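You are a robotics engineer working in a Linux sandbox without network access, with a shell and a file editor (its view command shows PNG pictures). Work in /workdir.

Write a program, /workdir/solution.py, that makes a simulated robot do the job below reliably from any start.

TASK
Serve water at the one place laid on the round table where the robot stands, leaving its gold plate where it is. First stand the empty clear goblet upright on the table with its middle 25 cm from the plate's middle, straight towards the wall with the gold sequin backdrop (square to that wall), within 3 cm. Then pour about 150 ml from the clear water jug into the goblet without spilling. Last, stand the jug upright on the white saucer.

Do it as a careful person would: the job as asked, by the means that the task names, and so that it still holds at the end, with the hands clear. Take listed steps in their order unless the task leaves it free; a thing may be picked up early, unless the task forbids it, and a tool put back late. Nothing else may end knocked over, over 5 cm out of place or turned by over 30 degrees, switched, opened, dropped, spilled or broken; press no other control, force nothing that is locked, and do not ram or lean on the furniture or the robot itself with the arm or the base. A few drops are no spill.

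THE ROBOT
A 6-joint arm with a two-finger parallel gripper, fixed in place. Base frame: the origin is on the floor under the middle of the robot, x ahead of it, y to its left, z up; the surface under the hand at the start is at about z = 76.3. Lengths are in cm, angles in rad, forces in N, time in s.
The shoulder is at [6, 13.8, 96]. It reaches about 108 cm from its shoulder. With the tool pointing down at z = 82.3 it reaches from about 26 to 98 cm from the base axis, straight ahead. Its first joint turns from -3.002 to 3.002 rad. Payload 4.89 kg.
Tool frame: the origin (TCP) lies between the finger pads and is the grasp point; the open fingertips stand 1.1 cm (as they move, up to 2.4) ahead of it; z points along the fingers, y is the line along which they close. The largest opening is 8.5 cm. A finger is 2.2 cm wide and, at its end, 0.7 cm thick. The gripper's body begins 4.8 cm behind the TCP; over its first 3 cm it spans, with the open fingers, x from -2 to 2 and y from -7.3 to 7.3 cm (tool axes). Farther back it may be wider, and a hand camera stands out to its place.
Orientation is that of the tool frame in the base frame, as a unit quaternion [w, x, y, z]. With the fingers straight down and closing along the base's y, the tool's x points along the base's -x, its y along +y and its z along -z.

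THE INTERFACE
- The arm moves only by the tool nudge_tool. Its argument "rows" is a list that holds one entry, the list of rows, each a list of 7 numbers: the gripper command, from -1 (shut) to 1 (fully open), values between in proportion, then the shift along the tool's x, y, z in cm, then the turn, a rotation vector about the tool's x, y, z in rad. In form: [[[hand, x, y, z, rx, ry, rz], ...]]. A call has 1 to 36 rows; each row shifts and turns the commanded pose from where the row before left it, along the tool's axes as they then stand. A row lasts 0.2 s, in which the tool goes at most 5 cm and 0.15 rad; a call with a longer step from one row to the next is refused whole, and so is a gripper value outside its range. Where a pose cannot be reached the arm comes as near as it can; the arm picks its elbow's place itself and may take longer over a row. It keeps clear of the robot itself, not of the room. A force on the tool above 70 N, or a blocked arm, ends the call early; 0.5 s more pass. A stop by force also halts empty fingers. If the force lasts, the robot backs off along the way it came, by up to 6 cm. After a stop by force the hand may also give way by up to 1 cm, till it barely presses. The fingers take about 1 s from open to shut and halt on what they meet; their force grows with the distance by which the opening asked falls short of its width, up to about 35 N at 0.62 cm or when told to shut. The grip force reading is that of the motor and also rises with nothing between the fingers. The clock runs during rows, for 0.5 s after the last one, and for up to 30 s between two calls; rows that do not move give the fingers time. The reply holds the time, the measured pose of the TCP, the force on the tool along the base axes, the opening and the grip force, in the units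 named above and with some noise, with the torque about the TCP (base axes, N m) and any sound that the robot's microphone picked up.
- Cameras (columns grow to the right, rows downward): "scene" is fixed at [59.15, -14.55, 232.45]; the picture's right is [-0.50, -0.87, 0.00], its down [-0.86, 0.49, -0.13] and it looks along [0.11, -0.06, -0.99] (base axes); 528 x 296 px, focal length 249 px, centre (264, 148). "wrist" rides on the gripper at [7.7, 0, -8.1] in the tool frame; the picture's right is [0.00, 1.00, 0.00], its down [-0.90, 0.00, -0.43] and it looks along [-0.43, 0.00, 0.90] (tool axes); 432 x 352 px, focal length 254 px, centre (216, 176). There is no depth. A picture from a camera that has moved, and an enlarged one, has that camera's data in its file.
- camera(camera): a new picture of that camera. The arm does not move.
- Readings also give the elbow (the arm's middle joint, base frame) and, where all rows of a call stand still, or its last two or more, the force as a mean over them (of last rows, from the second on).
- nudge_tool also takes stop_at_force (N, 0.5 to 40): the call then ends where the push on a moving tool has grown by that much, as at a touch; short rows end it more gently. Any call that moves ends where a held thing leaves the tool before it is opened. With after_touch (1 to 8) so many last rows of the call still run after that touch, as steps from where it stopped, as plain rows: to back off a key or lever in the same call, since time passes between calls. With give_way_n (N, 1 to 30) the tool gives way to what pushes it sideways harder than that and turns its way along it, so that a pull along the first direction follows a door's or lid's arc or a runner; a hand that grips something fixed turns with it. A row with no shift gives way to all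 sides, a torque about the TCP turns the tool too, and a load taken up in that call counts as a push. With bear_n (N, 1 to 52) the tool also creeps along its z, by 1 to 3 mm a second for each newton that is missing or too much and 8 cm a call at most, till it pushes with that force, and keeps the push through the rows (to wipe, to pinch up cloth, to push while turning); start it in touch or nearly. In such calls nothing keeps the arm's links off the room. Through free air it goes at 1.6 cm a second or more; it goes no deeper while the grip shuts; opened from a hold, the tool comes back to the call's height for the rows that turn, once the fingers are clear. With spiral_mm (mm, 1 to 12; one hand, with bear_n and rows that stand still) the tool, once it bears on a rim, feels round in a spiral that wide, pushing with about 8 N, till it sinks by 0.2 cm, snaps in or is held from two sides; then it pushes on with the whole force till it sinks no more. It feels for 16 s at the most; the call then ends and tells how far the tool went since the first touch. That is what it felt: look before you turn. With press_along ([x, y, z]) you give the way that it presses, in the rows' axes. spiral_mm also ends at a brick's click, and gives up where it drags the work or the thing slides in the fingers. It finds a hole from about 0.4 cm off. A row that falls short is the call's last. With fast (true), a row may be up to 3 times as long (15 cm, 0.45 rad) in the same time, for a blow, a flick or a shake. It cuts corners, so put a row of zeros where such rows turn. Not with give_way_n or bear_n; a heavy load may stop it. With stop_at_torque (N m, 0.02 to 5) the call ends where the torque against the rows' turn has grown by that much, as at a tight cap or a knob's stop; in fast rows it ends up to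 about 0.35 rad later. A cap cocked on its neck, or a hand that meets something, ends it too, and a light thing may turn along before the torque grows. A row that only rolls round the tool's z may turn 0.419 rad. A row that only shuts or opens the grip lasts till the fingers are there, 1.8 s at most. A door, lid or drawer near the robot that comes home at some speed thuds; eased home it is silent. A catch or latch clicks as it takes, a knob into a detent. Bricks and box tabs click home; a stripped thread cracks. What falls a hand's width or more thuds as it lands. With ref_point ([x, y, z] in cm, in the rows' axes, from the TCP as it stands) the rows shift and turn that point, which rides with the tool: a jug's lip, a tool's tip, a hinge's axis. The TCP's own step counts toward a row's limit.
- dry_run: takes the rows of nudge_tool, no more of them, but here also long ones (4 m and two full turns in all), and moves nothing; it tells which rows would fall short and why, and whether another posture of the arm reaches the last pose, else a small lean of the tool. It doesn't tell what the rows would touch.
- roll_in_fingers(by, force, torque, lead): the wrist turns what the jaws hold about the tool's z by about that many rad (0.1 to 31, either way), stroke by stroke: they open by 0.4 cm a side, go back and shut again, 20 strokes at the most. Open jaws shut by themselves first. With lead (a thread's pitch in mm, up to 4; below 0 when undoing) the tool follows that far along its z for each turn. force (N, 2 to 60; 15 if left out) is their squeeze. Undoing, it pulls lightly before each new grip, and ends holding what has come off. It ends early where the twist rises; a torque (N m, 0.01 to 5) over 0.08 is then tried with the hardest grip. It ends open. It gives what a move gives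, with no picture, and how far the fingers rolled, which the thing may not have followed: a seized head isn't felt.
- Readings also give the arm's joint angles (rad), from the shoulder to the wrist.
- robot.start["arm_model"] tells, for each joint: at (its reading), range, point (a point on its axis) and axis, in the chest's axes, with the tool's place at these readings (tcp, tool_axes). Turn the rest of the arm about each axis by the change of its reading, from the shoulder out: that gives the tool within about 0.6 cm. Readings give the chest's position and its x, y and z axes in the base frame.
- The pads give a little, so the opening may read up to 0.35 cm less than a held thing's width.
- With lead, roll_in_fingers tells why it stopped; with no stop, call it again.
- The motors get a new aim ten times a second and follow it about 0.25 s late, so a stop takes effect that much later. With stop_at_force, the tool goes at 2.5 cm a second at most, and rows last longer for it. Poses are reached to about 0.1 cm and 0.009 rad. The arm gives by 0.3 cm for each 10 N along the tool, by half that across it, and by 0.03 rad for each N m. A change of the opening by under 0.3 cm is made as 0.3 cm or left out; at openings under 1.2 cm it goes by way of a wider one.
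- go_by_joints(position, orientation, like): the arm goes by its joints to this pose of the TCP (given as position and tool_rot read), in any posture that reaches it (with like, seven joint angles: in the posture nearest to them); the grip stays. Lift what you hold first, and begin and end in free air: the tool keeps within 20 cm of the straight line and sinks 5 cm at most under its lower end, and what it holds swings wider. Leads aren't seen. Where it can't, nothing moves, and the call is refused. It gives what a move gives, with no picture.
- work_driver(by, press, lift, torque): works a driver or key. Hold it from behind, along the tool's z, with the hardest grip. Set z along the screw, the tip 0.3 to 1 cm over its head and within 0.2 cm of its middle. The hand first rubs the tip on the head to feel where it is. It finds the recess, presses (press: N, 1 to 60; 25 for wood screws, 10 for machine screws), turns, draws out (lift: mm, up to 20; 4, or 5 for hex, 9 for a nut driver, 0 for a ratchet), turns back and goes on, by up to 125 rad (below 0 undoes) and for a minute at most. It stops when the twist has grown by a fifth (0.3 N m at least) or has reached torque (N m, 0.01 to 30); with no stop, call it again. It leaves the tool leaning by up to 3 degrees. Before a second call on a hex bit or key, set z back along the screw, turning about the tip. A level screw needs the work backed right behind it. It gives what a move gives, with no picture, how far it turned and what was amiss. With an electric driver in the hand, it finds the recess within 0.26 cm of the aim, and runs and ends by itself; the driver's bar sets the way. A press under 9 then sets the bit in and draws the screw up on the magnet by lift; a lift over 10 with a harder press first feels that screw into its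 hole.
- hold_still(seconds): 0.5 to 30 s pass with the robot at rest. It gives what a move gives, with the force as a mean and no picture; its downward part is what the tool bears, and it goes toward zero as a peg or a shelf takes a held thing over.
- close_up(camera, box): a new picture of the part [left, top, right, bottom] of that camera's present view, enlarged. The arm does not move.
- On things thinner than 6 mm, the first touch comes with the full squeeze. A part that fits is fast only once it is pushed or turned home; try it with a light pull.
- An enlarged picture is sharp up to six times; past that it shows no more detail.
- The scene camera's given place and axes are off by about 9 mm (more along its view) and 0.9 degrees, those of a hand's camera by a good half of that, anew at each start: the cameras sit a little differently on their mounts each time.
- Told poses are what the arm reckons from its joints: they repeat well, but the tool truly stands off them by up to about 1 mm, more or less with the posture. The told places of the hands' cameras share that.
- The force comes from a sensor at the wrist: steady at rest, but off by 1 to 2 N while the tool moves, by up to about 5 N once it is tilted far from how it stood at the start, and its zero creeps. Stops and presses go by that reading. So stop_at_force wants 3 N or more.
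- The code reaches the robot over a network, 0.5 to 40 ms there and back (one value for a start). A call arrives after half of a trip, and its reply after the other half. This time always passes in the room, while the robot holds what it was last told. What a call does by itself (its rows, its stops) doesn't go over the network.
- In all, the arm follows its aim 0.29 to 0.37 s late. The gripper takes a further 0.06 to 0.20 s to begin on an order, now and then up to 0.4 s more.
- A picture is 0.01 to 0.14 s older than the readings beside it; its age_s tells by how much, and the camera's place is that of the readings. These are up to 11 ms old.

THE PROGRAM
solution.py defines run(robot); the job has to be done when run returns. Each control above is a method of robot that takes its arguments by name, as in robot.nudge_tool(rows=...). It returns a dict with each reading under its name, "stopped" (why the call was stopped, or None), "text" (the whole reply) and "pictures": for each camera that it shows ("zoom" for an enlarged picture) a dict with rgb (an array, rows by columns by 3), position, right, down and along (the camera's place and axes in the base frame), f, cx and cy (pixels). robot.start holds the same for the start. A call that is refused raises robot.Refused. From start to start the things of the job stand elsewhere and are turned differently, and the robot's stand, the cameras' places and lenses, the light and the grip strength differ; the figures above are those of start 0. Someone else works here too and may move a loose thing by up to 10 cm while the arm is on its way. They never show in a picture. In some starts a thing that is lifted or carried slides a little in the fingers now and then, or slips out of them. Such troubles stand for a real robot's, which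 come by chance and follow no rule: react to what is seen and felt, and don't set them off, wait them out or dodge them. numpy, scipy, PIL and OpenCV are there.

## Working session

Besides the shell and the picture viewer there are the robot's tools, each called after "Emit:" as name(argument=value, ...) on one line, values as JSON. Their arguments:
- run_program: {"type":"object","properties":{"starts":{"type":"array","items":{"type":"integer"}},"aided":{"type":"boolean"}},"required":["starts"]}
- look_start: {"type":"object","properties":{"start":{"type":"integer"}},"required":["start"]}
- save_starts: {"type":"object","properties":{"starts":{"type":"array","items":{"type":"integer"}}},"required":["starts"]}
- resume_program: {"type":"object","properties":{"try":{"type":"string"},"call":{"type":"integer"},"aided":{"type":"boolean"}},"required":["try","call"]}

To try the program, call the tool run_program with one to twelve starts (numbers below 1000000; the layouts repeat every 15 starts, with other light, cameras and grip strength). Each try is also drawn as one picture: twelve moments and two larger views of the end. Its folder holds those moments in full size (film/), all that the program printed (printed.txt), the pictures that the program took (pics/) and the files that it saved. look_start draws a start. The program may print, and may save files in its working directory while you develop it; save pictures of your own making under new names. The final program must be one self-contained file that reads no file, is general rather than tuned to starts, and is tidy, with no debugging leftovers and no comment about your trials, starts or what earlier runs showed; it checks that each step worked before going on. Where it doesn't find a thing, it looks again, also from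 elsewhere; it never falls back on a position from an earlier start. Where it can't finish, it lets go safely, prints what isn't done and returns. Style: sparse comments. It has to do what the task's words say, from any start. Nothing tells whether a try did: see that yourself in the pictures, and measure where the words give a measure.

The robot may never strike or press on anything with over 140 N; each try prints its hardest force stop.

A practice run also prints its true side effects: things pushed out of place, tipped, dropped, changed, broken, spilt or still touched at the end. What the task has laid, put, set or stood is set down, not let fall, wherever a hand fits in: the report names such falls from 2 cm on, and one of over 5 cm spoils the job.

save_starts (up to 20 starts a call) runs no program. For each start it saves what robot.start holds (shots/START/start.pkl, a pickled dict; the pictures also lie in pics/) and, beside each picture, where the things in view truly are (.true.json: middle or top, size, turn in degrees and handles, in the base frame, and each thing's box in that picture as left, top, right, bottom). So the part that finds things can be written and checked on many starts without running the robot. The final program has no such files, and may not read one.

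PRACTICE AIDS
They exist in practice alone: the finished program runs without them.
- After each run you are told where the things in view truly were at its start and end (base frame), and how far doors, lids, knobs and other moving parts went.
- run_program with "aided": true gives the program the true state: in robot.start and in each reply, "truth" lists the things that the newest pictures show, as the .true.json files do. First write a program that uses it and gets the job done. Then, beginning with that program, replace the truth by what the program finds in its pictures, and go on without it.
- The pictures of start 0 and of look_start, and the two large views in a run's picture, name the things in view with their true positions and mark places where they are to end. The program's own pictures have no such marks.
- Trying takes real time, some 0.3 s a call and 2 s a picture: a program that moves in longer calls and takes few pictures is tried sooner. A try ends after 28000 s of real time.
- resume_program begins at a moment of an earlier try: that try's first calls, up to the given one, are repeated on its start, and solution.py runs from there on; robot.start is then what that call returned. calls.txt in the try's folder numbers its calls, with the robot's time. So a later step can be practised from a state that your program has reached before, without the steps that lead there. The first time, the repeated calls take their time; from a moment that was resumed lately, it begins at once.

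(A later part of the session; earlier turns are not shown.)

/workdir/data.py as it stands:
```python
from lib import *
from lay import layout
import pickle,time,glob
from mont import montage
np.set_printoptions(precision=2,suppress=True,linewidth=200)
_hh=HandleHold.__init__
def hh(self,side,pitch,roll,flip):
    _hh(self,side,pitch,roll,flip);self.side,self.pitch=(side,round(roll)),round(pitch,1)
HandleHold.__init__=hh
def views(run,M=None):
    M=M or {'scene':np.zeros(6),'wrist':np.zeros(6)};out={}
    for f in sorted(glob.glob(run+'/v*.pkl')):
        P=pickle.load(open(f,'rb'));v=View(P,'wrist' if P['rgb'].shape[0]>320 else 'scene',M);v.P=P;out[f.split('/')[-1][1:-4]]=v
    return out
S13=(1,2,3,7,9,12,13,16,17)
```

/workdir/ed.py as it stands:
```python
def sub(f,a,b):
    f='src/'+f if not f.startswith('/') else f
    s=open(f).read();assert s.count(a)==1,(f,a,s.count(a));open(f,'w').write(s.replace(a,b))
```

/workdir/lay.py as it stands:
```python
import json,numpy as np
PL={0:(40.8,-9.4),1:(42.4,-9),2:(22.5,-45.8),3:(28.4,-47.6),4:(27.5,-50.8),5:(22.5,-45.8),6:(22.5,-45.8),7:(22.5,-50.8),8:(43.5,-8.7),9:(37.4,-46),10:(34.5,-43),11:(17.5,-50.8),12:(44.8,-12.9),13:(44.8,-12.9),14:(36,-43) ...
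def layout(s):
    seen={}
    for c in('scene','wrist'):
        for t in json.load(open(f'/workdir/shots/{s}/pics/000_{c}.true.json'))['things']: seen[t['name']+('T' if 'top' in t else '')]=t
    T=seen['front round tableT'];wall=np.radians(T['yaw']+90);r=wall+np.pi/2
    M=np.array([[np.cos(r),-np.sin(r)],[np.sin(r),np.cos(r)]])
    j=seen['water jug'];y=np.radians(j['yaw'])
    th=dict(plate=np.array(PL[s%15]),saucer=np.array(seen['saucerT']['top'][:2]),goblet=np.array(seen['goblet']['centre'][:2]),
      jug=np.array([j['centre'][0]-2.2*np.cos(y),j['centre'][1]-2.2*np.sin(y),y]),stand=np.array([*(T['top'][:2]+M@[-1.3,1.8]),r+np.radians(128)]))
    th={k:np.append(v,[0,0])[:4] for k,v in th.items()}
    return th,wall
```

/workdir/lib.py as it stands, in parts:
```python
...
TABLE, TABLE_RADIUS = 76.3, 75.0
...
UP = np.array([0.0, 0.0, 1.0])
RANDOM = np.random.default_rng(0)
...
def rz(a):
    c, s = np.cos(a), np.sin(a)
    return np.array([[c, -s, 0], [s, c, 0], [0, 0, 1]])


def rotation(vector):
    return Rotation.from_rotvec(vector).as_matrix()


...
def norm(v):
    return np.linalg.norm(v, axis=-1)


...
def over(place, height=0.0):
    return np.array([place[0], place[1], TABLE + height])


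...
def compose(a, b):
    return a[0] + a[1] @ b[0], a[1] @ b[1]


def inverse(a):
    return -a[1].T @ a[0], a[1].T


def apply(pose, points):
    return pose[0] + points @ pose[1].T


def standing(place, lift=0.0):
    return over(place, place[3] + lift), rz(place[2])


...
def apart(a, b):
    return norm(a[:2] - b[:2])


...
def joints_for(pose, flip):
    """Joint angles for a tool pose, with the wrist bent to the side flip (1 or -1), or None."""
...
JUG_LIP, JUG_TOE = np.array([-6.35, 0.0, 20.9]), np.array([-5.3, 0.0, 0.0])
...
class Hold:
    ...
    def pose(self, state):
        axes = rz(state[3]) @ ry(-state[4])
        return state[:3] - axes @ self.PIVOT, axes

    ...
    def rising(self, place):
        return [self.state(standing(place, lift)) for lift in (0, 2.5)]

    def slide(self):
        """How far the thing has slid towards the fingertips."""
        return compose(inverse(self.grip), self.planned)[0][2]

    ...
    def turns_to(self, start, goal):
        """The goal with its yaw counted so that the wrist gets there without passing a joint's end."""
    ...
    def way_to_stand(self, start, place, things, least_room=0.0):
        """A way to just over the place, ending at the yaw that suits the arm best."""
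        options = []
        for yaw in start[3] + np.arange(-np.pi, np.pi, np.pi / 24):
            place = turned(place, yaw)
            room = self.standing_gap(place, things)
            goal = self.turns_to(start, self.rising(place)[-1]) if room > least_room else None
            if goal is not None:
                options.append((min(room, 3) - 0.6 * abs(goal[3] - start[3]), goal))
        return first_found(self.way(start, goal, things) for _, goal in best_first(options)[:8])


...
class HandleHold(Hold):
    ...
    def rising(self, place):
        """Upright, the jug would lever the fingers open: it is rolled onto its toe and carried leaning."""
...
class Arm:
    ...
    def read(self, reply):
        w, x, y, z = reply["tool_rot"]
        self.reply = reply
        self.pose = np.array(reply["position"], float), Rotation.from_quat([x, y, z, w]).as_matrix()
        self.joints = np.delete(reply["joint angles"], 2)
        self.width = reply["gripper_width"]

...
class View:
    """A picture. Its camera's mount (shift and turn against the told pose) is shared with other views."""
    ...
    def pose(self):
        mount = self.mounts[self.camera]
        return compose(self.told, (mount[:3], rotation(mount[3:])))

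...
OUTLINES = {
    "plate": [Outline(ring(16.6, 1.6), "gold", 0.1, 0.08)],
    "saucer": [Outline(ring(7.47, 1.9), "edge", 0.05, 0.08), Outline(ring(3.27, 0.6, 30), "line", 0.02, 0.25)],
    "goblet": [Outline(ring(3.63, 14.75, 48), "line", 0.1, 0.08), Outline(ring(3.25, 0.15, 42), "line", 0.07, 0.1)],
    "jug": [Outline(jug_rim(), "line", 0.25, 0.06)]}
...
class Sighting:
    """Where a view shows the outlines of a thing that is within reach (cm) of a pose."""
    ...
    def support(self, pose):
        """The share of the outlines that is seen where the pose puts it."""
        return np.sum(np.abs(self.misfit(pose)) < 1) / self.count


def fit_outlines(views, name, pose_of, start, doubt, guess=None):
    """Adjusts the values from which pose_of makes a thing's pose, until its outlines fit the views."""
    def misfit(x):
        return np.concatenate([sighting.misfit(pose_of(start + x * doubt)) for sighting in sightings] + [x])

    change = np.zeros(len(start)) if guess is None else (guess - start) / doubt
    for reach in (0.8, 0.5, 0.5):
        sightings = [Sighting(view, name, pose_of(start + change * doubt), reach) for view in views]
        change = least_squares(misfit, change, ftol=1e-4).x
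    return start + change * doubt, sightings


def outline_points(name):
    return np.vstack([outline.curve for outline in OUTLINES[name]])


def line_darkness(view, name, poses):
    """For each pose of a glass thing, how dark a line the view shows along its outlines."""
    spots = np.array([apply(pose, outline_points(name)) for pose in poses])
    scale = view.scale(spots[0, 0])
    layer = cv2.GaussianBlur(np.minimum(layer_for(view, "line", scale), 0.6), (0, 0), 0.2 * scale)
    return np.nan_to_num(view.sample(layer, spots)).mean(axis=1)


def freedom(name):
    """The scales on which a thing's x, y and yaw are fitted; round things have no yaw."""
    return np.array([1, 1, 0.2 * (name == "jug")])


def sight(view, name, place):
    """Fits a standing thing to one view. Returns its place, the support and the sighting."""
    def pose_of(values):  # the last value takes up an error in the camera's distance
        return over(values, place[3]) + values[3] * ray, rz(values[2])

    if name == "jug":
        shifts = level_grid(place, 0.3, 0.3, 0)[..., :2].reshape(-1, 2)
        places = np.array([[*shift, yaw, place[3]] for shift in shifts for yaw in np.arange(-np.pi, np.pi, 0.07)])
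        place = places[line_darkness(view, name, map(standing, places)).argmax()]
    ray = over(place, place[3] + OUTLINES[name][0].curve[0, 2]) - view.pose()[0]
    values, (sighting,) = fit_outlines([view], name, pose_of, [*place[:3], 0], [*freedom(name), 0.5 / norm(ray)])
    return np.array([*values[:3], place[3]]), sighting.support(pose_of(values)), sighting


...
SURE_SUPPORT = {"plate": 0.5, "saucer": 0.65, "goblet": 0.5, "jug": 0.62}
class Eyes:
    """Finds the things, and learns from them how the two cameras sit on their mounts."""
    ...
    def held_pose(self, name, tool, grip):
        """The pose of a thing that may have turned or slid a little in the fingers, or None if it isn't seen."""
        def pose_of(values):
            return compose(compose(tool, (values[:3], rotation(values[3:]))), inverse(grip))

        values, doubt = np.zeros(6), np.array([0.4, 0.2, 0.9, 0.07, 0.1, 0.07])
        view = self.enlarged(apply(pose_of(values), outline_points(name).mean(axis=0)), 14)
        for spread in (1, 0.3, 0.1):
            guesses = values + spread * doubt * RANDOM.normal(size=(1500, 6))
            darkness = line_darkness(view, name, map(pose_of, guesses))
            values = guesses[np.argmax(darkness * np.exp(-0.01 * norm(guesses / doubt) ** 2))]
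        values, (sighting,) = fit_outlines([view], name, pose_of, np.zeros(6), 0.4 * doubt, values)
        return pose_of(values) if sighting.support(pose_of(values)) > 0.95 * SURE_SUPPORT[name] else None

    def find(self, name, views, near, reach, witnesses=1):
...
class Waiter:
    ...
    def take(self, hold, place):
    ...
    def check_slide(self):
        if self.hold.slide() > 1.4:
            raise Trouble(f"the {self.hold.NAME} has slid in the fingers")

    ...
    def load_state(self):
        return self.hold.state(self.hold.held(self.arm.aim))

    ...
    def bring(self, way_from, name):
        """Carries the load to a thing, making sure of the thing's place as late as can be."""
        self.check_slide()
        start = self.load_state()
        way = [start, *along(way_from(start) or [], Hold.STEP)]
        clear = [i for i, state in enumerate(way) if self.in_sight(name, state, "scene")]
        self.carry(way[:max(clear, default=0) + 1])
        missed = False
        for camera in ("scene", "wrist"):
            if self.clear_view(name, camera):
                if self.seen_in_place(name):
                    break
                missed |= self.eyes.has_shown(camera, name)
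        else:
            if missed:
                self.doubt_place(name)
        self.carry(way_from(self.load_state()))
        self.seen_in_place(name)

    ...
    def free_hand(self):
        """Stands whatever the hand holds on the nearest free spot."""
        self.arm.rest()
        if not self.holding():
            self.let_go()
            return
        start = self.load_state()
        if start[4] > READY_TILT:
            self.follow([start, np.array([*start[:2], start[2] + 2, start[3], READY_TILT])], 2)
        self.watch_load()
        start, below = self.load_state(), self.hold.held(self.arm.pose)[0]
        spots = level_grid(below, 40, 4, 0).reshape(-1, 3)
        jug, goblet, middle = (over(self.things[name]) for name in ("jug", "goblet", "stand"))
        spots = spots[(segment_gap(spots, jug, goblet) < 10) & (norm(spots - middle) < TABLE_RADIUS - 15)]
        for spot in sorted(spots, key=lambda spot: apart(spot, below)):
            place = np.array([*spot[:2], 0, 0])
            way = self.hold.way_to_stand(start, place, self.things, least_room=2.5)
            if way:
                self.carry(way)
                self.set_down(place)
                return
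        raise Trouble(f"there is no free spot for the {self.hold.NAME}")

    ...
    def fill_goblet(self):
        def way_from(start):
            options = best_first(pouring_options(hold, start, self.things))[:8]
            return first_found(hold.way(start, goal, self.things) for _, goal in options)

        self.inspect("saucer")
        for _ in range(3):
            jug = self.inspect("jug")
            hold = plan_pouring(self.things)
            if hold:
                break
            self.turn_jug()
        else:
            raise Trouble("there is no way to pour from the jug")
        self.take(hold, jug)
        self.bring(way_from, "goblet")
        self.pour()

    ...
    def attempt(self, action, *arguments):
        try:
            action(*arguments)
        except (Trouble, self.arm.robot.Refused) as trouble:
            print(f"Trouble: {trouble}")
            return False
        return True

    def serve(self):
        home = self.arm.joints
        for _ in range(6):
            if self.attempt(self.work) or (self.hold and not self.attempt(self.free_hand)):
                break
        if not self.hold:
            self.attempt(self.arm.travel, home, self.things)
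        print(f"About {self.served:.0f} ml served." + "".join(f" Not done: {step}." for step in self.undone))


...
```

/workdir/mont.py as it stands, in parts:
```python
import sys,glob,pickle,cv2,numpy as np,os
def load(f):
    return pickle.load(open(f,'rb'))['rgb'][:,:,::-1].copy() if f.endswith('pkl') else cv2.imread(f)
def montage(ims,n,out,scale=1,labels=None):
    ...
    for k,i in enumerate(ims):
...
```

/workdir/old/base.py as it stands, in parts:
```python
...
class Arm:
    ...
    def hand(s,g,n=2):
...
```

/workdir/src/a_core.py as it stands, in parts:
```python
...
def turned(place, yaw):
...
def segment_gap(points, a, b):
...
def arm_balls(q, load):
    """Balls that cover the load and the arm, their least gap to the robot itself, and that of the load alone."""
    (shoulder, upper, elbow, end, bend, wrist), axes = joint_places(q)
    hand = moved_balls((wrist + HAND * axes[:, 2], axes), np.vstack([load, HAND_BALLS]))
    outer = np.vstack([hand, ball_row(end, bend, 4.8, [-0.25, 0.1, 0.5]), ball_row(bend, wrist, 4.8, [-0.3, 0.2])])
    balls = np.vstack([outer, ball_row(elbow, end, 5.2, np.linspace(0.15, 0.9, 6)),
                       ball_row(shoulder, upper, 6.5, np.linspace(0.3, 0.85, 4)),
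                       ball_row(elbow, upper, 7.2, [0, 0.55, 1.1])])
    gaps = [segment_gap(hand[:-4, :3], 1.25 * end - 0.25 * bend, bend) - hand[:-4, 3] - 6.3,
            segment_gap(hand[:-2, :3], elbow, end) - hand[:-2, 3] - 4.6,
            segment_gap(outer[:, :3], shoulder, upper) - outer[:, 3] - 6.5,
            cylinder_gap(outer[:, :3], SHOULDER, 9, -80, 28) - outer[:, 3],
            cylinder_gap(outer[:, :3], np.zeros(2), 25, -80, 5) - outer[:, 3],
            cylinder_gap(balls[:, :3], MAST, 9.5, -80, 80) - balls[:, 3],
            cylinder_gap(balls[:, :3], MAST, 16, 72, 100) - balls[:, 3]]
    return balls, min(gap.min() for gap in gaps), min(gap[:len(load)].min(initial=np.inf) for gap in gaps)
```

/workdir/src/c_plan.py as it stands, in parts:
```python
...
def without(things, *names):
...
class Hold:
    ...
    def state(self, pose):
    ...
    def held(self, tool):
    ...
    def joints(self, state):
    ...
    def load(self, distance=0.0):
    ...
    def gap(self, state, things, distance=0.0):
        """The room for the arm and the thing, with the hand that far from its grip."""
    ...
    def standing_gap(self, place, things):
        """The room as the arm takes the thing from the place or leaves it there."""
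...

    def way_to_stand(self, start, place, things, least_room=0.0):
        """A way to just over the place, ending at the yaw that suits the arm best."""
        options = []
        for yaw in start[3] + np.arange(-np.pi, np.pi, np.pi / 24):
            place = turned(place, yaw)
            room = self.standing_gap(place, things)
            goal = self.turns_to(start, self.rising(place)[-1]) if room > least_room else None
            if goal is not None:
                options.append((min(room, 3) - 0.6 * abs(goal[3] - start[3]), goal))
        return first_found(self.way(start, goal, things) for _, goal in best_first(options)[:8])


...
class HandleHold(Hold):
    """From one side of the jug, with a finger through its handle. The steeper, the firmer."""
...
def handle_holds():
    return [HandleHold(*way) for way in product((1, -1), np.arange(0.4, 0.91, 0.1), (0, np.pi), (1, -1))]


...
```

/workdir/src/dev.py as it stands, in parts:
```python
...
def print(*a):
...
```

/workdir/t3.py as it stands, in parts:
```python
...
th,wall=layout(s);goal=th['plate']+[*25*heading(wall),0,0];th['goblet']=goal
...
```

```bash
cd /workdir && for d in runs/02[6-9]* runs/03[0-3]*; do echo "$d $(grep 'take jug' $d/log.txt | sed -E 's/.*take jug//; s/99999+//' | tr '\n' ';') $(grep follow $d/log.txt | tail -1 | awk '{print $5}')"; done; sed -n '/inspect saucer/,/turn_jug/p' runs/029_start4/log.txt | cut -c1-220
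```

```text
runs/026_start15  27.3
runs/026_start16  31.2
runs/026_start17  29.0
runs/026_start18  24.1
runs/026_start19  30.5
runs/026_start20  36.1
runs/026_start21  27.1
runs/026_start22  28.2
runs/026_start23  29.4
runs/026_start24  38.6
runs/026_start28  30.2
runs/026_start29  32.3
runs/027_start15  (1, 0) 0.6 1 1.48; 26.9
runs/027_start22  (-1, 3) 0.7 1 1.48; 28.4
runs/028_start15  (1, 0) 0.6 1 1.43; 25.8
runs/028_start16  30.3
runs/028_start17  (1, 3) 0.7 1 1.43; 28.1
runs/028_start18  (1, 3) 0.7 1 1.44; 23.2
runs/028_start19  (-1, 3) 0.7 1 1.51; 31.0
runs/028_start20  (-1, 3) 0.7 1 1.44; (-1, 3) 0.7 1 1.48; 35.9
runs/028_start21  (-1, 3) 0.7 1 1.44; 26.5
runs/028_start23  (1, 0) 0.6 1 1.44; 29.6
runs/028_start24  (1, 0) 0.6 1 1.44; 39.1
runs/028_start28  (1, 3) 0.6 1 1.43; 29.3
runs/028_start29  (1, 0) 0.6 1 1.43; 31.7
runs/028_start4  (-1, 3) 0.7 1 1.55; 19.9
runs/029_start0  (1, 0) 0.6 1 1.48; (1, 3) 0.7 1 1.51; 34.8
runs/029_start16    1 0.44; (1, 3) 0.7 1 1.43; 30.8
runs/029_start4  (-1, 3) 0.7 1 1.55; 19.2
runs/029_start9    1 0.43; (1, 3) 0.7 1 1.49; 20.7
runs/030_start30  (1, 0) 0.6 1 1.51; 22.3
runs/030_start31  (-1, 0) 0.8 1 1.45; 31.5
runs/030_start32  (1, 3) 0.7 1 1.52; 18.9
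runs/030_start33  (1, 3) 0.7 1 1.43; 41.6
runs/030_start34  (-1, 0) 0.6 1 1.45; 36.9
runs/030_start35  (-1, 3) 0.7 1 1.44; (-1, 3) 0.7 1 1.44; 31.9
runs/030_start36  (-1, 3) 0.7 1 1.57; 41.9
runs/030_start37  (-1, 3) 0.7 1 1.51; 19.7
runs/030_start40  (1, 0) 0.6 1 1.45; 26.8
runs/030_start41  (-1, 3) 0.7 1 1.45; 37.1
runs/030_start42  (1, 3) 0.7 1 1.44; 25.5
runs/030_start43  (1, 3) 0.6 1 1.47; 35.1
runs/031_start20  (-1, 3) 0.7 1 1.44; 35.6
runs/031_start32  (1, 3) 0.6 1 1.48; 18.8
runs/031_start35  (-1, 3) 0.7 1 1.44; 32.2
runs/031_start37  (-1, 3) 0.7 1 1.57; 19.4
runs/031_start38  (1, 3) 0.6 1 1.45; 42.3
runs/031_start39  (1, 0) 0.6 1 1.44; 42.1
runs/031_start42  (1, 3) 0.7 1 1.44; (1, 3) 0.7 1 1.47; (1, 3) 0.7 1 1.47; 26.0
runs/031_start44  (1, 0) 0.6 1 1.47; 19.0
runs/031_start45  (1, 0) 0.6 1 1.44; 32.0
runs/031_start46  (-1, 0) 0.7 1 1.44; 33.7
runs/031_start49  (-1, 3) 0.7 1 1.48; 33.1
runs/031_start52  (-1, 3) 0.7 1 1.51; 30.6
runs/032_start42  (1, 3) 0.7 1 1.44; (1, 0) 0.7 1 1.44; 26.9
runs/033_start1  (-1, 0) 0.9 1 1.49; (-1, 0) 0.8 1 1.43; (-1, 0) 0.8 1 1.43; 38.7
runs/033_start10  (1, 0) 0.6 1 1.52; 38.7
runs/033_start12  (1, 3) 0.8 1 1.48; (1, 3) 0.8 1 1.48; (1, 3) 0.8 1 1.44; 29.8
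runs/033_start2  (1, 3) 0.6 1 1.44; (1, 3) 0.6 1 1.44; (1, 3) 0.8 -1 1.44; 30.0
runs/033_start3  (1, 3) 0.8 1 1.52; (1, 0) 0.8 1 1.52; (1, 0) 0.8 1 1.43; 26.7
runs/033_start9  (1, 0) 0.6 1 1.44; (1, 0) 0.7 1 1.44; (1, 0) 0.8 1 1.44; 21.9
[44 t=69] inspect saucer [ 55.79 -39.98   0.     0.  ] err [-0.01 -0.08  0.  ]
[48 t=74] inspect jug [ 73.77 -56.46   0.05   0.  ] err [-0.14 -0.05 -0.  ]
[50 t=80] swing [-1.04  0.72  0.88  0.46  0.26 -0.76] [ 0.   -0.    0.01  0.01 -0.    0.01] [0.03 0.01 0.  ]
[54 t=86] seen_in_place jug True True [-0.14 -0.05 -0.  ]
[57 t=89] seen_in_place jug False False [-0.14 -0.05 -0.  ]
Trouble: the jug is not to be seen in its place
[62 t=94] inspect plate [ 27.44 -50.9    0.     0.  ] err [ 27.44 -50.9    0.     0.  ]
[66 t=99] inspect goblet [ 27.58 -76.11   0.     0.  ] err [-0.12 -0.11  0.  ]
[70 t=104] inspect saucer [ 55.74 -40.01   0.     0.  ] err [-0.06 -0.11  0.  ]
[74 t=110] inspect jug [ 73.65 -56.51   0.05   0.  ] err [-0.26 -0.09 -0.04]
[78 t=119] seen_in_place jug True True [-0.26 -0.09 -0.04]
[81 t=123] seen_in_place jug True True [-0.26 -0.09 -0.04]
!!SLID jug [ 0.84  0.16 -0.24] call 84 w 1.55 tilt 44
[84 t=134] follow 1.55 20.3 [0.6, 0.9, -12.4]
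[87 t=135] watch_load jug w 1.55 F [0.46, 0.88, -12.58] slide [ 0.12 -0.   -0.17] [-2.   3.7] tilt 43.8 roll 4.8 ERR [-0.29 -0.02 -0.1 ] tilt 44 44 yaw 8
[87 t=135] take jug (-1, 3) 0.7999999999999999 1 1.55
[88 t=139] follow 1.52 19.9 [0.9, 0.7, -12.5]
[91 t=140] watch_load jug w 1.52 F [0.39, 0.83, -12.34] slide [ 0.14 -0.   -0.18] [-2.6  4. ] tilt 45.0 roll 0.9 ERR [-0.3  -0.03 -0.08] tilt 45 45 yaw 3
[93 t=140] seen_in_place goblet True True [-0.11 -0.1   0.  ]
[94 t=148] follow 1.52 20.1 [-1.2, -1.0, -13.3]
   load not seen
[97 t=149] watch_load jug w 1.52 F [-0.63, -0.77, -13.02] slide [ 0.14 -0.   -0.18] [-2.6  4. ] tilt 44.9 roll 0.3 ERR [ 0.    0.26 -0.12] tilt 45 45 yaw 4
[97 t=149] glance_at goblet
[99 t=149] seen_in_place goblet True True [-0.11 -0.1   0.  ]
[100 t=158] follow 1.52 20.3 [1.1, 1.0, -11.9]
[103 t=158] watch_load jug w 1.52 F [1.15, 0.89, -11.85] slide [0.28 0.01 0.17] [-3.4  2.2] tilt 44.5 roll 1.0 ERR [-0.25 -0.01 -0.05] tilt 45 44 yaw 4
[105 t=158] seen_in_place goblet False False [-0.11 -0.1   0.  ]
[109 t=164] follow 1.52 19.7 [0.9, 0.5, -11.9]
[113 t=168] follow 1.52 21.0 [0.4, 0.9, -11.9]
[117 t=173] follow 1.48 20.1 [1.1, 0.8, -13.2]
[121 t=177] follow 1.48 20.2 [1.0, 1.0, -12.1]
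[125 t=181] follow 1.48 20.8 [0.8, 0.8, -12.3]
[129 t=186] follow 1.48 20.8 [0.7, 0.3, -12.3]
[133 t=190] follow 1.44 20.4 [0.7, 1.1, -12.1]
[137 t=194] follow 1.44 21.0 [0.4, 0.7, -12.2]
[141 t=199] follow 1.44 21.0 [1.1, 0.8, -12.5]
[145 t=203] follow 1.44 21.3 [0.8, 0.5, -12.8]
[149 t=207] follow 1.44 21.1 [0.9, 0.1, -12.6]
[153 t=212] follow 1.44 21.1 [1.4, 1.0, -12.3]
[157 t=216] follow 1.44 21.0 [1.3, 0.9, -12.2]
[161 t=220] follow 1.44 21.1 [1.0, 0.7, -11.9]
[165 t=224] follow 1.44 21.3 [1.0, 0.8, -11.9]
[169 t=229] follow 1.44 21.0 [1.0, 0.2, -11.6]
[177 t=237] follow 1.44 20.8 [1.5, 0.9, -11.0]
[185 t=246] follow 1.44 20.8 [1.0, 1.3, -10.6]
[193 t=254] follow 1.44 20.6 [1.1, 1.2, -10.4]
[195 t=257] follow 1.44 20.8 [1.0, 0.5, -10.7]
[197 t=263] follow 1.44 20.7 [1.1, 0.9, -10.8]
   load not seen
[200 t=264] watch_load jug w 1.44 F [1.07, 0.84, -10.63] slide [0.28 0.01 0.17] [-3.1  2.2] tilt 46.5 roll 0.5 ERR [-0.15  0.07 -0.09] tilt 46 45 yaw 2
[200 t=264] pour served 152 max tilt 76.5
[201 t=270] follow 1.44 20.6 [1.0, 0.0, -11.2]
   load not seen
[204 t=270] watch_load jug w 1.44 F [1.11, 0.14, -11.17] slide [0.28 0.01 0.17] [-3.7  2.3] tilt 41.5 roll 0.2 ERR [-0.19 -0.03 -0.  ] tilt 42 40 yaw 2
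[206 t=270] seen_in_place saucer True True [-0.07 -0.11  0.  ]
[207 t=276] follow 1.48 20.5 [2.2, 0.1, -10.7]
[210 t=277] watch_load jug w 1.48 F [1.92, 0.63, -10.2] slide [ 0.2  -0.04  0.31] [-5.2  1.5] tilt 40.8 roll 1.2 ERR [-0.26 -0.23 -0.04] tilt 41 41 yaw 1
[210 t=277] glance_at saucer
[212 t=277] seen_in_place saucer True True [-0.07 -0.11  0.  ]
[213 t=283] follow 1.48 20.9 [1.6, 0.8, -10.8]
[216 t=284] watch_load jug w 1.48 F [1.44, 0.57, -10.74] slide [ 0.18 -0.03  0.29] [-5.3  2.4] tilt 41.3 roll -0.5 ERR [-0.12 -0.23 -0.02] tilt 41 40 yaw 0
[218 t=284] seen_in_place saucer True True [-0.07 -0.11  0.  ]
!!SLID jug [ 0.27  0.14 -0.02] call 219 w 1.59 tilt 4
[220 t=293] follow 1.59 19.2 [2.9, 1.7, 0.0]
   stop@ 222 stopped in row 5: the force on the tool changed by as much as was asked; the commanded pose now lies on the row's line, as far along as the tool got [-0.2, -1.6, -5.3] 1.55
[224 t=300] let_go
[228 t=307] inspect jug [ 55.79 -40.19   1.02   1.2 ] err [-0.11 -0.58 -1.33]
[230 t=316] swing [-1.23  0.25  2.03  1.87 -0.27 -0.72] [ 0.    0.   -0.    0.01  0.    0.01] [ 0.   -0.09  0.04]
   volume 138
[235 t=328] swing [-1.78  0.67  1.37  1.06  0.26  0.31] [ 0.   -0.    0.01  0.   -0.    0.  ] [ 0.01  0.05 -0.  ]
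   volume 142
[238 t=331] water_in_goblet 140.0
About 140 ml served.
```

```bash
cd /workdir && cat > /tmp/e.py <<'E'
import sys;sys.path.insert(0,'/workdir')
from ed import sub
sub('a_core.py','''    gaps = [segment_gap(hand[:-4, :3], 1.25 * end - 0.25 * bend, bend) - hand[:-4, 3] - 6.3,
            segment_gap''','''    from_wrist = segment_gap(hand[:-4, :3], 1.25 * end - 0.25 * bend, bend) - hand[:-4, 3] - 5.4
    from_wrist[len(load):] -= 0.9
    gaps = [from_wrist, segment_gap''')
sub('c_plan.py','np.arange(0.4, 0.91, 0.1)','(0.6, 0.7, 0.8, 0.9)')
sub('c_plan.py','least_room=0.0','least_room=1.5')
E
python3 /tmp/e.py; sh mk.sh; python3 t.py | grep -v goblet | cat -n; cat > t13.py <<'E'
from data import *
P=pickle.load(open('runs/033_start10/v135_scene_watch_load-jug.pkl','rb'));th=P['things'];print(th)
h=HandleHold(1,.6,0,1);h.grip=P['grip'];st=h.state(h.held(P['tool']));print(st,h.gap(st,th),h.joints(st),h.gap(st,without(th,'goblet')))
pl=th['jug']
print(np.array([h.standing_gap(turned(pl,y),th) for y in np.arange(-np.pi,np.pi,np.pi/24)]))
t=time.time();print(h.way_to_stand(st,pl,th,2.5),time.time()-t)
E
python3 t13.py
```

```text
     1	   0.8s (1, 0) 0.6 1 turn -1.14 entry 0.7 room 3.0 4 (3, np.float64(0.65))
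     2	   0.4s (-1, 0) 0.9 1 turn -0.04 entry 1.6 room 3.0 2 (2, np.float64(-0.13))
     3	   0.6s (1, 3) 0.8 1 turn -0.94 entry 5.8 room 1.9 3 (2, np.float64(-0.26))
     4	   0.9s (1, 3) 0.8 1 turn 0.06 entry 4.3 room 3.0 3 (4, np.float64(-0.0))
     5	   0.3s (-1, 3) 0.6 1 turn 0.26 entry 0.5 room 3.0 2 (2, np.float64(-0.0))
     6	   0.7s (-1, 3) 0.8 1 turn -0.94 entry 5.9 room 3.0 2 (2, np.float64(-0.0))
     7	   0.4s (-1, 3) 0.6 1 turn 0.26 entry 0.8 room 3.0 2 (2, np.float64(-0.0))
     8	   0.3s (-1, 3) 0.9 1 turn 0.76 entry 1.8 room 3.0 2 (2, np.float64(0.13))
     9	   0.8s (1, 0) 0.6 1 turn -1.04 entry 0.9 room 3.0 3 (4, np.float64(0.79))
    10	   0.5s (1, 0) 0.6 1 turn -1.44 entry 0.8 room 3.0 3 (3, np.float64(1.05))
    11	   1.2s (1, 3) 0.6 1 turn -2.54 entry 0.3 room 3.0 3 (2, np.float64(0.52))
    12	   0.6s (-1, 3) 0.8 1 turn -1.24 entry 6.3 room 3.0 2 (2, np.float64(-0.0))
    13	   1.2s (1, 3) 0.8 1 turn -1.54 entry 5.7 room 2.0 3 (3, np.float64(-0.13))
    14	   0.5s (1, 3) 0.6 1 turn -1.54 entry 0.8 room 2.6 3 (3, np.float64(-0.0))
    15	   0.5s (1, 0) 0.6 1 turn -1.44 entry 0.8 room 2.7 4 (3, np.float64(1.05))
{'stand': array([ 38.5 , -98.67,   2.24,   0.  ]), 'plate': array([ 34.43, -42.94,   0.  ,   0.  ]), 'saucer': array([ 63.34, -36.4 ,   0.  ,   0.  ]), 'goblet': array([ 34.6 , -68.08,   0.  ,   0.  ]), 'jug': array([ 59.94, -58.02,  -1.54,   0.  ])}
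[ 25.46 -69.82  96.74  -3.04   0.8 ] 3.5554927070311795 [-1.73  0.48  1.94  3.49  1.6   2.69] 3.5554927070311795
[ 6.06  5.89  -inf  -inf  -inf  -inf  -inf  -inf  0.96  1.83  0.46  0.2   0.98 -1.88 -5.54 -8.48  -inf  -inf  -inf  -inf  -inf  -inf  -inf  -inf  -inf  -inf  -inf  -inf  -inf  -inf  -inf  -inf  -inf
  -inf  -inf  -inf  -inf -0.36 -2.   -3.41 -3.88 -3.68 -2.23 -0.09  5.42  5.5   5.72  6.05]
None 1.3837299346923828
```

```bash
cd /workdir && cat >> t13.py <<'E'
for y in (2.62,2.75,2.88,3.0,3.14,3.27):
    g=h.rising(turned(pl,y))[-1];G=h.turns_to(st,g);print(y,h.joints(g),h.gap(g,th),G)
for s in np.linspace(st,[*g[:3],-3.2,.7],14):print(s,h.joints(s),h.gap(s,th))
E
python3 t13.py | tail -21; grep -A12 "FAULT goblet \[-8" runs/033_start10/log.txt | cut -c1-100; python3 - <<'E'
from data import *
for f in sorted(glob.glob('runs/033_start10/v*scene_watch_load-jug.pkl')):
    P=pickle.load(open(f,'rb'));print(joints_for(P['tool'],1))
print(pickle.load(open('shots/0/start.pkl','rb'))['arm_model'])
E
```

```text
None 1.4627602100372314
2.62 [-0.74  0.88  0.97  1.81  2.61 -1.87] 8.240451673074972 None
2.75 [-0.74  0.84  1.11  2.12  2.6  -2.13] 8.720245845791208 [ 78.02 -65.49  96.61   2.75   0.7 ]
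2.88 [-0.74  0.81  1.22  2.41  2.57 -2.37] 9.495114541412516 None
3.0 [-0.75  0.79  1.3   2.64  2.51 -2.57] 10.245211562502408 None
3.14 [-0.76  0.77  1.38  2.85  2.42 -2.77] 11.085459254757065 [ 79.5  -58.05  96.61   3.14   0.7 ]
3.27 [-0.78  0.74  1.45  3.01  2.31 -2.93] 10.773601380569644 None
[ 25.46 -69.82  96.74  -3.04   0.8 ] [-1.73  0.48  1.94  3.49  1.6   2.69] 3.5554927070311795
[ 29.6  -68.72  96.73  -3.05   0.79] [-1.65  0.47  1.96  3.49  1.68  2.75] 3.808959337137268
[ 33.75 -67.62  96.72  -3.06   0.78] [-1.56  0.46  1.97  3.49  1.76  2.8 ] 3.135970973483631
[ 37.89 -66.52  96.71  -3.07   0.78] [-1.48  0.46  1.97  3.48  1.84  2.86] -0.4654863650911727
[ 42.04 -65.42  96.7   -3.09   0.77] [-1.39  0.47  1.96  3.45  1.92  2.92] -2.8025846301371593
[ 46.18 -64.32  96.69  -3.1    0.76] None -inf
[ 50.33 -63.22  96.68  -3.11   0.75] None -inf
[ 54.47 -62.12  96.67  -3.12   0.75] None -inf
[ 58.62 -61.01  96.66  -3.14   0.74] None -inf
[ 62.76 -59.91  96.65  -3.15   0.73] None -inf
[ 66.91 -58.81  96.64  -3.16   0.72] [-0.9   0.6   1.7   3.09  2.35 -2.92] 6.298739019181464
[ 71.05 -57.71  96.63  -3.17   0.72] [-0.84  0.64  1.62  3.    2.4  -2.83] 7.7543660895578475
[ 75.2  -56.61  96.62  -3.19   0.71] [-0.78  0.68  1.53  2.89  2.44 -2.74] 9.861784464614313
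[ 79.34 -55.51  96.61  -3.2    0.7 ] [-0.72  0.73  1.43  2.77  2.48 -2.65] 8.336660247797692
FAULT goblet [-8.53 -1.48  0.    0.  ]
[127 t=208] follow 1.52 38.8 [-3.1, 0.9, -15.5]
[129 t=209] watch_load jug w 1.52 F [-3.17, 0.99, -15.58] slide [-0.43  0.17  0.06] [2.2 3.9] tilt 4
[129 t=209] clear_view goblet scene True
Trouble: the goblet has been moved
[133 t=212] follow 1.52 38.7 [-2.6, 1.4, -16.3]
[135 t=213] watch_load jug w 1.52 F [-2.51, 1.52, -16.34] slide [-0.63  0.24  0.31] [2.3 3.6] tilt 4
Trouble: there is no free spot for the jug
About 0 ml served. Not done: pour the water. Not done: stand the jug on the saucer.
[-1.21  0.62  1.66  3.    0.78  2.02]
[-1.73  0.52  1.96  3.56  1.6   2.69]
[-1.73  0.48  1.94  3.49  1.6   2.69]
{'at': [-0.00401, -0.02758, 0.0, 1.58249, 1.55526, 1.57062, 0.00017], 'range': [[-2.96706, 2.96706], [-1.65806, 1.95477], [0.0, 0.0], [0.03491, 2.86234], [-1.15192, 4.76475], [-2.96706, 2.96706], [-3.05433, 3.05433]], 'point': [[6.0, 0.0, 0.0], [6.06, 13.8, 0.0], [6.06, 13.8, 0.0], [4.83, 0.7, 42.48], [44.02, 0.55, 43.11], [44.07, 13.25, 43.11], [54.08, 13.21, 33.11]], 'axis': [[0.0, 0.0, 1.0], [0.004, 1.0, 0.0], [0.0, 0.0, 0.0], [0.004, 1.0, 0.0], [-0.004, -1.0, 0.0], [-1.0, 0.004, -0.0003], [0.0003, 0.0001, -1.0]], 'slides': [False, False, False, False, False, False, False], 'tcp': [54.08, 13.21, 18.91], 'tool_axes': [[-1.0, 0.0042, -0.0003], [0.0042, 1.0, 0.0001], [0.0003, 0.0001, -1.0]]}
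```

```bash
cd /workdir && cat > /tmp/e.py <<'E'
import sys;sys.path.insert(0,'/workdir')
from ed import sub
sub('c_plan.py','least_room=1.5','least_room=0.2')
sub('c_plan.py','''            goal = self.turns_to(start, self.rising(place)[-1]) if room > least_room else None
''','''            fits = room > least_room and self.standing_gap(place, {}) > 1.5
            goal = self.turns_to(start, self.rising(place)[-1]) if fits else None
''')
sub('j_job.py','''        jug, goblet, middle = (over(self.things[name]) for name in ("jug", "goblet", "stand"))
        spots = spots[(segment_gap(spots, jug, goblet) < 10) & (norm(spots - middle) < TABLE_RADIUS - 15)]
        for spot in sorted(spots, key=lambda spot: apart(spot, below)):
            place = np.array([*spot[:2], 0, 0])
            way = self.hold.way_to_stand(start, place, self.things, least_room=2.5)
''','''        jug, goblet, saucer, middle = (over(self.things[name]) for name in ("jug", "goblet", "saucer", "stand"))
        among = np.minimum(segment_gap(spots, jug, goblet), segment_gap(spots, saucer, goblet)) < 10
        spots = sorted(spots[among & (norm(spots - middle) < TABLE_RADIUS - 15)], key=lambda spot: apart(spot, below))
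        places = [np.array([*spot[:2], 0, 0]) for spot in spots] + [self.things[self.hold.NAME]]
        for least_room, place in product((2.5, 1.2, 0.2), places):
            way = self.hold.way_to_stand(start, place, self.things, least_room)
''')
sub('j_job.py','''        for _ in range(6):
            if self.attempt(self.work) or (self.hold and not self.attempt(self.free_hand)):
                break
        if not self.hold:
''','''        for _ in range(8):
            if self.attempt(self.free_hand) and self.attempt(self.work):
                break
        if self.attempt(self.free_hand):
''')
sub('j_job.py','''        """Stands whatever the hand holds on the nearest free spot."""
''','''        """Stands whatever the hand holds on the nearest free spot."""
        if not self.hold:
            return
''')
sub('j_job.py','''        self.check_slide()
        start = self.load_state()
''','''        start = self.load_state()
''')
sub('j_job.py','''        self.take(hold, jug)
''','''        self.take(hold, jug)
        self.check_slide()
''')
E
python3 /tmp/e.py; sh mk.sh; cat > h4.py <<'E'
from data import *
import lib,sys,re
from multiprocessing import Pool
def held(view,tool,grip,free):
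    name='jug'
    def pose_of(values):return compose(compose(tool,(values[:3],rotation(values[3:6]))),inverse(grip))
    def seen_of(values):
        p=pose_of(values);return p[0]+values[6]*ray,p[1]
    values,doubt=np.zeros(6),np.array([0.4,0.2,0.9,0.07,0.1,0.07])
    ray=apply(pose_of(values),outline_points(name).mean(axis=0))-view.pose()[0]
    for spread in (1,0.3,0.1):
        guesses=values+spread*doubt*RANDOM.normal(size=(1500,6))
        darkness=line_darkness(view,name,map(pose_of,guesses))
        values=guesses[np.argmax(darkness*np.exp(-0.01*norm(guesses/doubt)**2))]
    values,(s,)=fit_outlines([view],name,seen_of,np.zeros(7),np.append(0.4*doubt,free),np.append(values,0))
    return (pose_of(values) if s.support(seen_of(values))>0.95*SURE_SUPPORT[name] else None),values[6]
def job(d):
    takes=[(int(a),int(b),float(c),float(e)) for a,b,c,e in re.findall(r'\[(\d+) t=\d+\] take jug \((-?1), (\d)\) ([\d.]+)',open(d+'/log.txt').read())]
    out=[]
    for free in (1e-6,.02):
        h=None;E=[]
        for f in sorted(glob.glob(d+'/v*scene_watch_load-jug.pkl')):
            n=int(f.split('/')[-1][1:4]);P=pickle.load(open(f,'rb'))
            if P['width']<1:continue
            for t in takes:
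                if 0<=t[0]-n<2:h=HandleHold(t[1],t[3],t[2]/3*np.pi,1)
            v=View(P,'scene',P['mounts']);p,k=held(v,P['tool'],h.grip,free)
            if p:h.grip=compose(inverse(p),P['tool'])
            E.append([*(apply(h.held(P['tool']),np.array([2.2,0,10.5]))-P['truth']['jug']['centre']),h.slide(),k*100,p is not None])
        out.append(np.array(E))
    return d,out
if __name__=='__main__':
  D=[d for d in sorted(glob.glob('runs/02[89]*')+glob.glob('runs/03[23]*')) if 'take jug (' in open(d+'/log.txt').read()]
  with Pool(2) as p:
    A=[]
    for d,o in p.imap(job,D):
        A.append(o);print(d[5:],*['| z %.2f xy %.2f slide %.2f k %.1f seen %.2f'%(E[:,2].mean(),norm(E[:,:2]).max(),E[:,3].max(),E[:,4].mean(),E[:,5].mean()) for E in o],flush=True)
  for i in(0,1):E=np.vstack([o[i] for o in A]);print(E.mean(0),np.sqrt((E**2).mean(0)))
E
OMP_NUM_THREADS=1 OPENBLAS_NUM_THREADS=1 python3 h4.py
```

```text
028_start15 | z -0.08 xy 0.22 slide 0.33 k 0.0 seen 1.00 | z -0.05 xy 0.22 slide 0.30 k 0.1 seen 1.00
028_start17 | z -0.38 xy 0.56 slide 0.33 k 0.0 seen 1.00 | z -0.03 xy 0.62 slide 0.09 k 1.0 seen 1.00
028_start18 | z -0.85 xy 0.43 slide 1.30 k 0.0 seen 1.00 | z -0.24 xy 0.37 slide 0.40 k 0.8 seen 1.00
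028_start19 | z -0.14 xy 0.29 slide -0.03 k -0.0 seen 0.50 | z -0.14 xy 0.30 slide -0.03 k 0.6 seen 0.50
028_start20 | z -0.04 xy 0.71 slide 2.18 k 0.0 seen 0.78 | z 0.11 xy 0.76 slide 1.91 k -0.6 seen 0.78
028_start21 | z -0.12 xy 0.30 slide -0.04 k 0.0 seen 0.67 | z -0.08 xy 0.32 slide -0.04 k 0.6 seen 0.67
028_start23 | z -0.25 xy 0.29 slide 1.78 k 0.0 seen 1.00 | z 0.13 xy 0.31 slide 1.61 k 0.8 seen 1.00
028_start24 | z -0.25 xy 0.59 slide 0.89 k 0.0 seen 1.00 | z -0.04 xy 0.50 slide 0.22 k 0.5 seen 1.00
028_start28 | z -0.40 xy 0.38 slide 0.42 k 0.0 seen 1.00 | z -0.30 xy 0.38 slide 0.35 k 0.2 seen 1.00
028_start29 | z -0.39 xy 0.25 slide 1.54 k 0.0 seen 1.00 | z 0.31 xy 0.55 slide 0.90 k 1.3 seen 1.00
028_start4 | z -0.05 xy 0.26 slide 1.09 k 0.0 seen 1.00 | z -0.03 xy 0.25 slide 1.06 k 0.3 seen 1.00
029_start0 | z -0.24 xy 0.18 slide 0.29 k -0.0 seen 1.00 | z -0.22 xy 0.18 slide 0.25 k 0.0 seen 1.00
029_start16 | z -0.54 xy 0.57 slide 1.18 k 0.0 seen 1.00 | z -0.15 xy 0.44 slide 0.60 k 0.5 seen 1.00
029_start4 | z -0.06 xy 0.35 slide 0.31 k 0.0 seen 0.62 | z -0.04 xy 0.32 slide 0.33 k -0.7 seen 0.62
029_start9 | z -0.49 xy 0.70 slide 1.44 k 0.0 seen 1.00 | z -0.08 xy 0.49 slide 0.70 k 0.9 seen 1.00
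032_start42 | z -0.41 xy 0.56 slide 1.63 k 0.0 seen 1.00 | z -0.05 xy 0.54 slide 1.30 k 0.7 seen 1.00
033_start1 | z -0.32 xy 0.27 slide 0.60 k 0.0 seen 1.00 | z -0.17 xy 0.34 slide 0.31 k 0.3 seen 1.00
033_start10 | z -0.27 xy 0.32 slide 0.34 k 0.0 seen 1.00 | z 0.01 xy 0.42 slide 0.03 k 0.9 seen 1.00
033_start12 | z -0.22 xy 0.33 slide 1.89 k 0.0 seen 1.00 | z -0.00 xy 0.49 slide 1.78 k 0.3 seen 1.00
033_start2 | z -0.44 xy 0.29 slide 0.78 k 0.0 seen 1.00 | z -0.17 xy 0.32 slide 0.59 k 0.5 seen 1.00
033_start3 | z -0.12 xy 0.50 slide 1.80 k 0.0 seen 0.68 | z 0.08 xy 0.57 slide 1.18 k 0.5 seen 0.68
033_start9 | z -0.28 xy 0.63 slide 0.70 k 0.0 seen 0.75 | z -0.06 xy 0.70 slide 0.40 k 0.4 seen 0.75
[ 0.   -0.03 -0.28  0.5   0.    0.9 ] [0.21 0.2  0.36 0.69 0.   0.95]
[ 0.07  0.06 -0.06  0.3   0.38  0.9 ] [0.22 0.23 0.19 0.48 0.95 0.95]
```

```bash
cd /workdir && cat > /tmp/e.py <<'E'
import sys;sys.path.insert(0,'/workdir')
from ed import sub
sub('g_fit.py','''def fit_outlines(views, name, pose_of, start, doubt, guess=None):
    """Adjusts the values from which pose_of makes a thing's pose, until its outlines fit the views."""
    def misfit(x):
        return np.concatenate([sighting.misfit(pose_of(start + x * doubt)) for sighting in sightings] + [x])

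    change = np.zeros(len(start)) if guess is None else (guess - start) / doubt
    for reach in (0.8, 0.5, 0.5):
        sightings = [Sighting(view, name, pose_of(start + change * doubt), reach) for view in views]
        change = least_squares(misfit, change, ftol=1e-4).x
    return start + change * doubt, sightings
''','''def fit_outlines(view, name, pose_of, start, doubt, distance_doubt, guess):
    """Adjusts the values from which pose_of makes a thing's pose, until its outlines fit the view.

    Returns the values, their support and the sighting.
    """
    def seen_pose(x):  # the last unknown takes up an error in the camera's distance
        place, axes = pose_of(start + x[:-1] * doubt)
        return place + x[-1] * distance_doubt * ray / norm(ray), axes

    def misfit(x):
        return np.concatenate([sighting.misfit(seen_pose(x)), x])

    ray = apply(pose_of(start), OUTLINES[name][0].curve[0, 2] * UP) - view.pose()[0]
    change = np.append((guess - start) / (doubt + 1e-9), 0)
    for reach in (0.8, 0.5, 0.5):
        sighting = Sighting(view, name, seen_pose(change), reach)
        change = least_squares(misfit, change, ftol=1e-4).x
    return start + change[:-1] * doubt, sighting.support(seen_pose(change)), sighting
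''')
sub('g_fit.py','''    def pose_of(values):  # the last value takes up an error in the camera's distance
        return over(values, place[3]) + values[3] * ray, rz(values[2])
''','''    def pose_of(values):
        return standing([*values, place[3]])
''')
sub('g_fit.py','''    ray = over(place, place[3] + OUTLINES[name][0].curve[0, 2]) - view.pose()[0]
    values, (sighting,) = fit_outlines([view], name, pose_of, [*place[:3], 0], [*freedom(name), 0.5 / norm(ray)])
    return np.array([*values[:3], place[3]]), sighting.support(pose_of(values)), sighting
''','''    values, support, sighting = fit_outlines(view, name, pose_of, place[:3], freedom(name), 0.5, guess=place[:3])
    return np.array([*values, place[3]]), support, sighting
''')
sub('h_eyes.py','''        values, (sighting,) = fit_outlines([view], name, pose_of, np.zeros(6), 0.4 * doubt, values)
        return pose_of(values) if sighting.support(pose_of(values)) > 0.95 * SURE_SUPPORT[name] else None
''','''        values, support, _ = fit_outlines(view, name, pose_of, np.zeros(6), 0.4 * doubt, 2.0, guess=values)
        return pose_of(values) if support > 0.95 * SURE_SUPPORT[name] else None
''')
E
grep -n "fit_outlines" src/*.py; python3 /tmp/e.py; sh mk.sh; python3 unused.py; cat > h5.py <<'E'
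from data import *
import lib,sys,re
from multiprocessing import Pool
SUP=[];_f=lib.fit_outlines
def fo(*a,**k):
    r=_f(*a,**k);SUP.append(r[1]);return r
lib.fit_outlines=fo
def job(d):
    takes=[(int(a),int(b),float(c),float(e)) for a,b,c,e in re.findall(r'\[(\d+) t=\d+\] take jug \((-?1), (\d)\) ([\d.]+)',open(d+'/log.txt').read())]
    h=None;E=[]
    for f in sorted(glob.glob(d+'/v*scene_watch_load-jug.pkl')):
        n=int(f.split('/')[-1][1:4]);P=pickle.load(open(f,'rb'))
        if P['width']<1:continue
        for t in takes:
            if 0<=t[0]-n<2:h=HandleHold(t[1],t[3],t[2]/3*np.pi,1)
        e=Eyes.__new__(Eyes);e.enlarged=lambda *a:View(P,'scene',P['mounts'])
        old=apply(h.held(P['tool']),JUG_LIP);p=e.held_pose('jug',P['tool'],h.grip)
        if p:h.grip=compose(inverse(p),P['tool'])
        E.append([SUP[-1],norm(apply(h.held(P['tool']),JUG_LIP)-old),h.slide()])
    return d,np.array(E)
if __name__=='__main__':
  D=[d for a in sys.argv[1:] for d in sorted(glob.glob(a)) if 'take jug (' in open(d+'/log.txt').read()]
  with Pool(2) as p:
    for d,E in p.imap(job,D):print(d[5:],(E[:,0]*100).astype(int),'jump %.1f slide %.1f'%(E[1:,1].max(),E[:,2].max()),flush=True)
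E
OMP_NUM_THREADS=1 OPENBLAS_NUM_THREADS=1 python3 h5.py 'runs/03[013]*'
```

```text
src/g_fit.py:38:def fit_outlines(views, name, pose_of, start, doubt, guess=None):
src/g_fit.py:77:    values, (sighting,) = fit_outlines([view], name, pose_of, [*place[:3], 0], [*freedom(name), 0.5 / norm(ray)])
src/h_eyes.py:67:        values, (sighting,) = fit_outlines([view], name, pose_of, np.zeros(6), 0.4 * doubt, values)
unused {'run', '_'} undefined set()
self undefined set()
[] 1477
030_start30 [ 94 100 100 100  95  94] jump 1.7 slide -0.0
030_start31 [97 80 47 52 65 71] jump 0.3 slide 0.1
030_start32 [ 93  95  97  97 100 100] jump 0.4 slide 0.5
030_start33 [ 98 100 100 100  96  98] jump 0.1 slide 0.8
030_start34 [100 100 100  97  97  93] jump 0.2 slide -0.1
030_start35 [94 91 85 85 64 56 65 65] jump 1.0 slide 0.3
030_start36 [96 80 68 67 92 73] jump 0.4 slide -0.2
030_start37 [85 71 43 79 88 94] jump 0.5 slide -0.2
030_start40 [ 96  98  96  96 100 100] jump 0.4 slide 0.4
030_start41 [100  96  96  94  98  92] jump 1.0 slide 0.8
030_start42 [100  97  98  97  77] jump 1.0 slide 1.1
030_start43 [100  95  97  97 100 100] jump 0.8 slide 0.1
031_start20 [100  63  22  32  29  42  34  26  23  40] jump 2.2 slide -0.0
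031_start32 [ 94 100  97  96  92  80  96 100  87] jump 0.4 slide 0.4
031_start35 [91 92 66 27 22 17 85 71 66] jump 0.7 slide 0.2
031_start37 [93 73 54 22 21 23 72 83 86] jump 0.6 slide -0.2
031_start38 [100 100 100 100 100 100 100 100 100] jump 0.3 slide 0.2
031_start39 [100  98  98 100 100 100  97 100  97] jump 0.2 slide 0.4
031_start42 [100  98  96  97  96  61  80 100  98  96  98  68  80  98  98  98 100 100  97  98 100] jump 1.5 slide 1.9
031_start44 [100  94  95  98 100 100  97 100 100] jump 0.3 slide 0.6
031_start45 [100  96  95  97 100 100  96 100  98] jump 0.4 slide 0.0
031_start46 [100  96  88  71  62  19  84  88  89] jump 0.8 slide 0.2
031_start49 [100  87  69  44  18  17  69  86  83  88] jump 0.8 slide 1.3
031_start52 [79 88 86 20 16 21 83 91 89] jump 0.8 slide 0.1
033_start1 [100 100 100 100 100 100  97  96  92  83  95  96  96  89  91  89  90  88  96] jump 0.9 slide 0.3
033_start10 [ 88 100  98] jump 0.3 slide 0.0
033_start12 [ 88  85  85 100 100  87  85  97 100  98  73 100 100 100  98 100  92] jump 1.4 slide 1.8
033_start2 [100 100  98 100 100 100 100  97  91  97 100 100 100  98  76  84  98  96] jump 0.9 slide 0.6
033_start3 [ 95 100 100  67  69  32  29  23  25  26  25  97  98  97  90  97 100  97  98] jump 1.7 slide 1.2
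033_start9 [30 26 79 77 96 94 98 95 96 96 57 51 80 78 71 75] jump 1.4 slide 0.4
```

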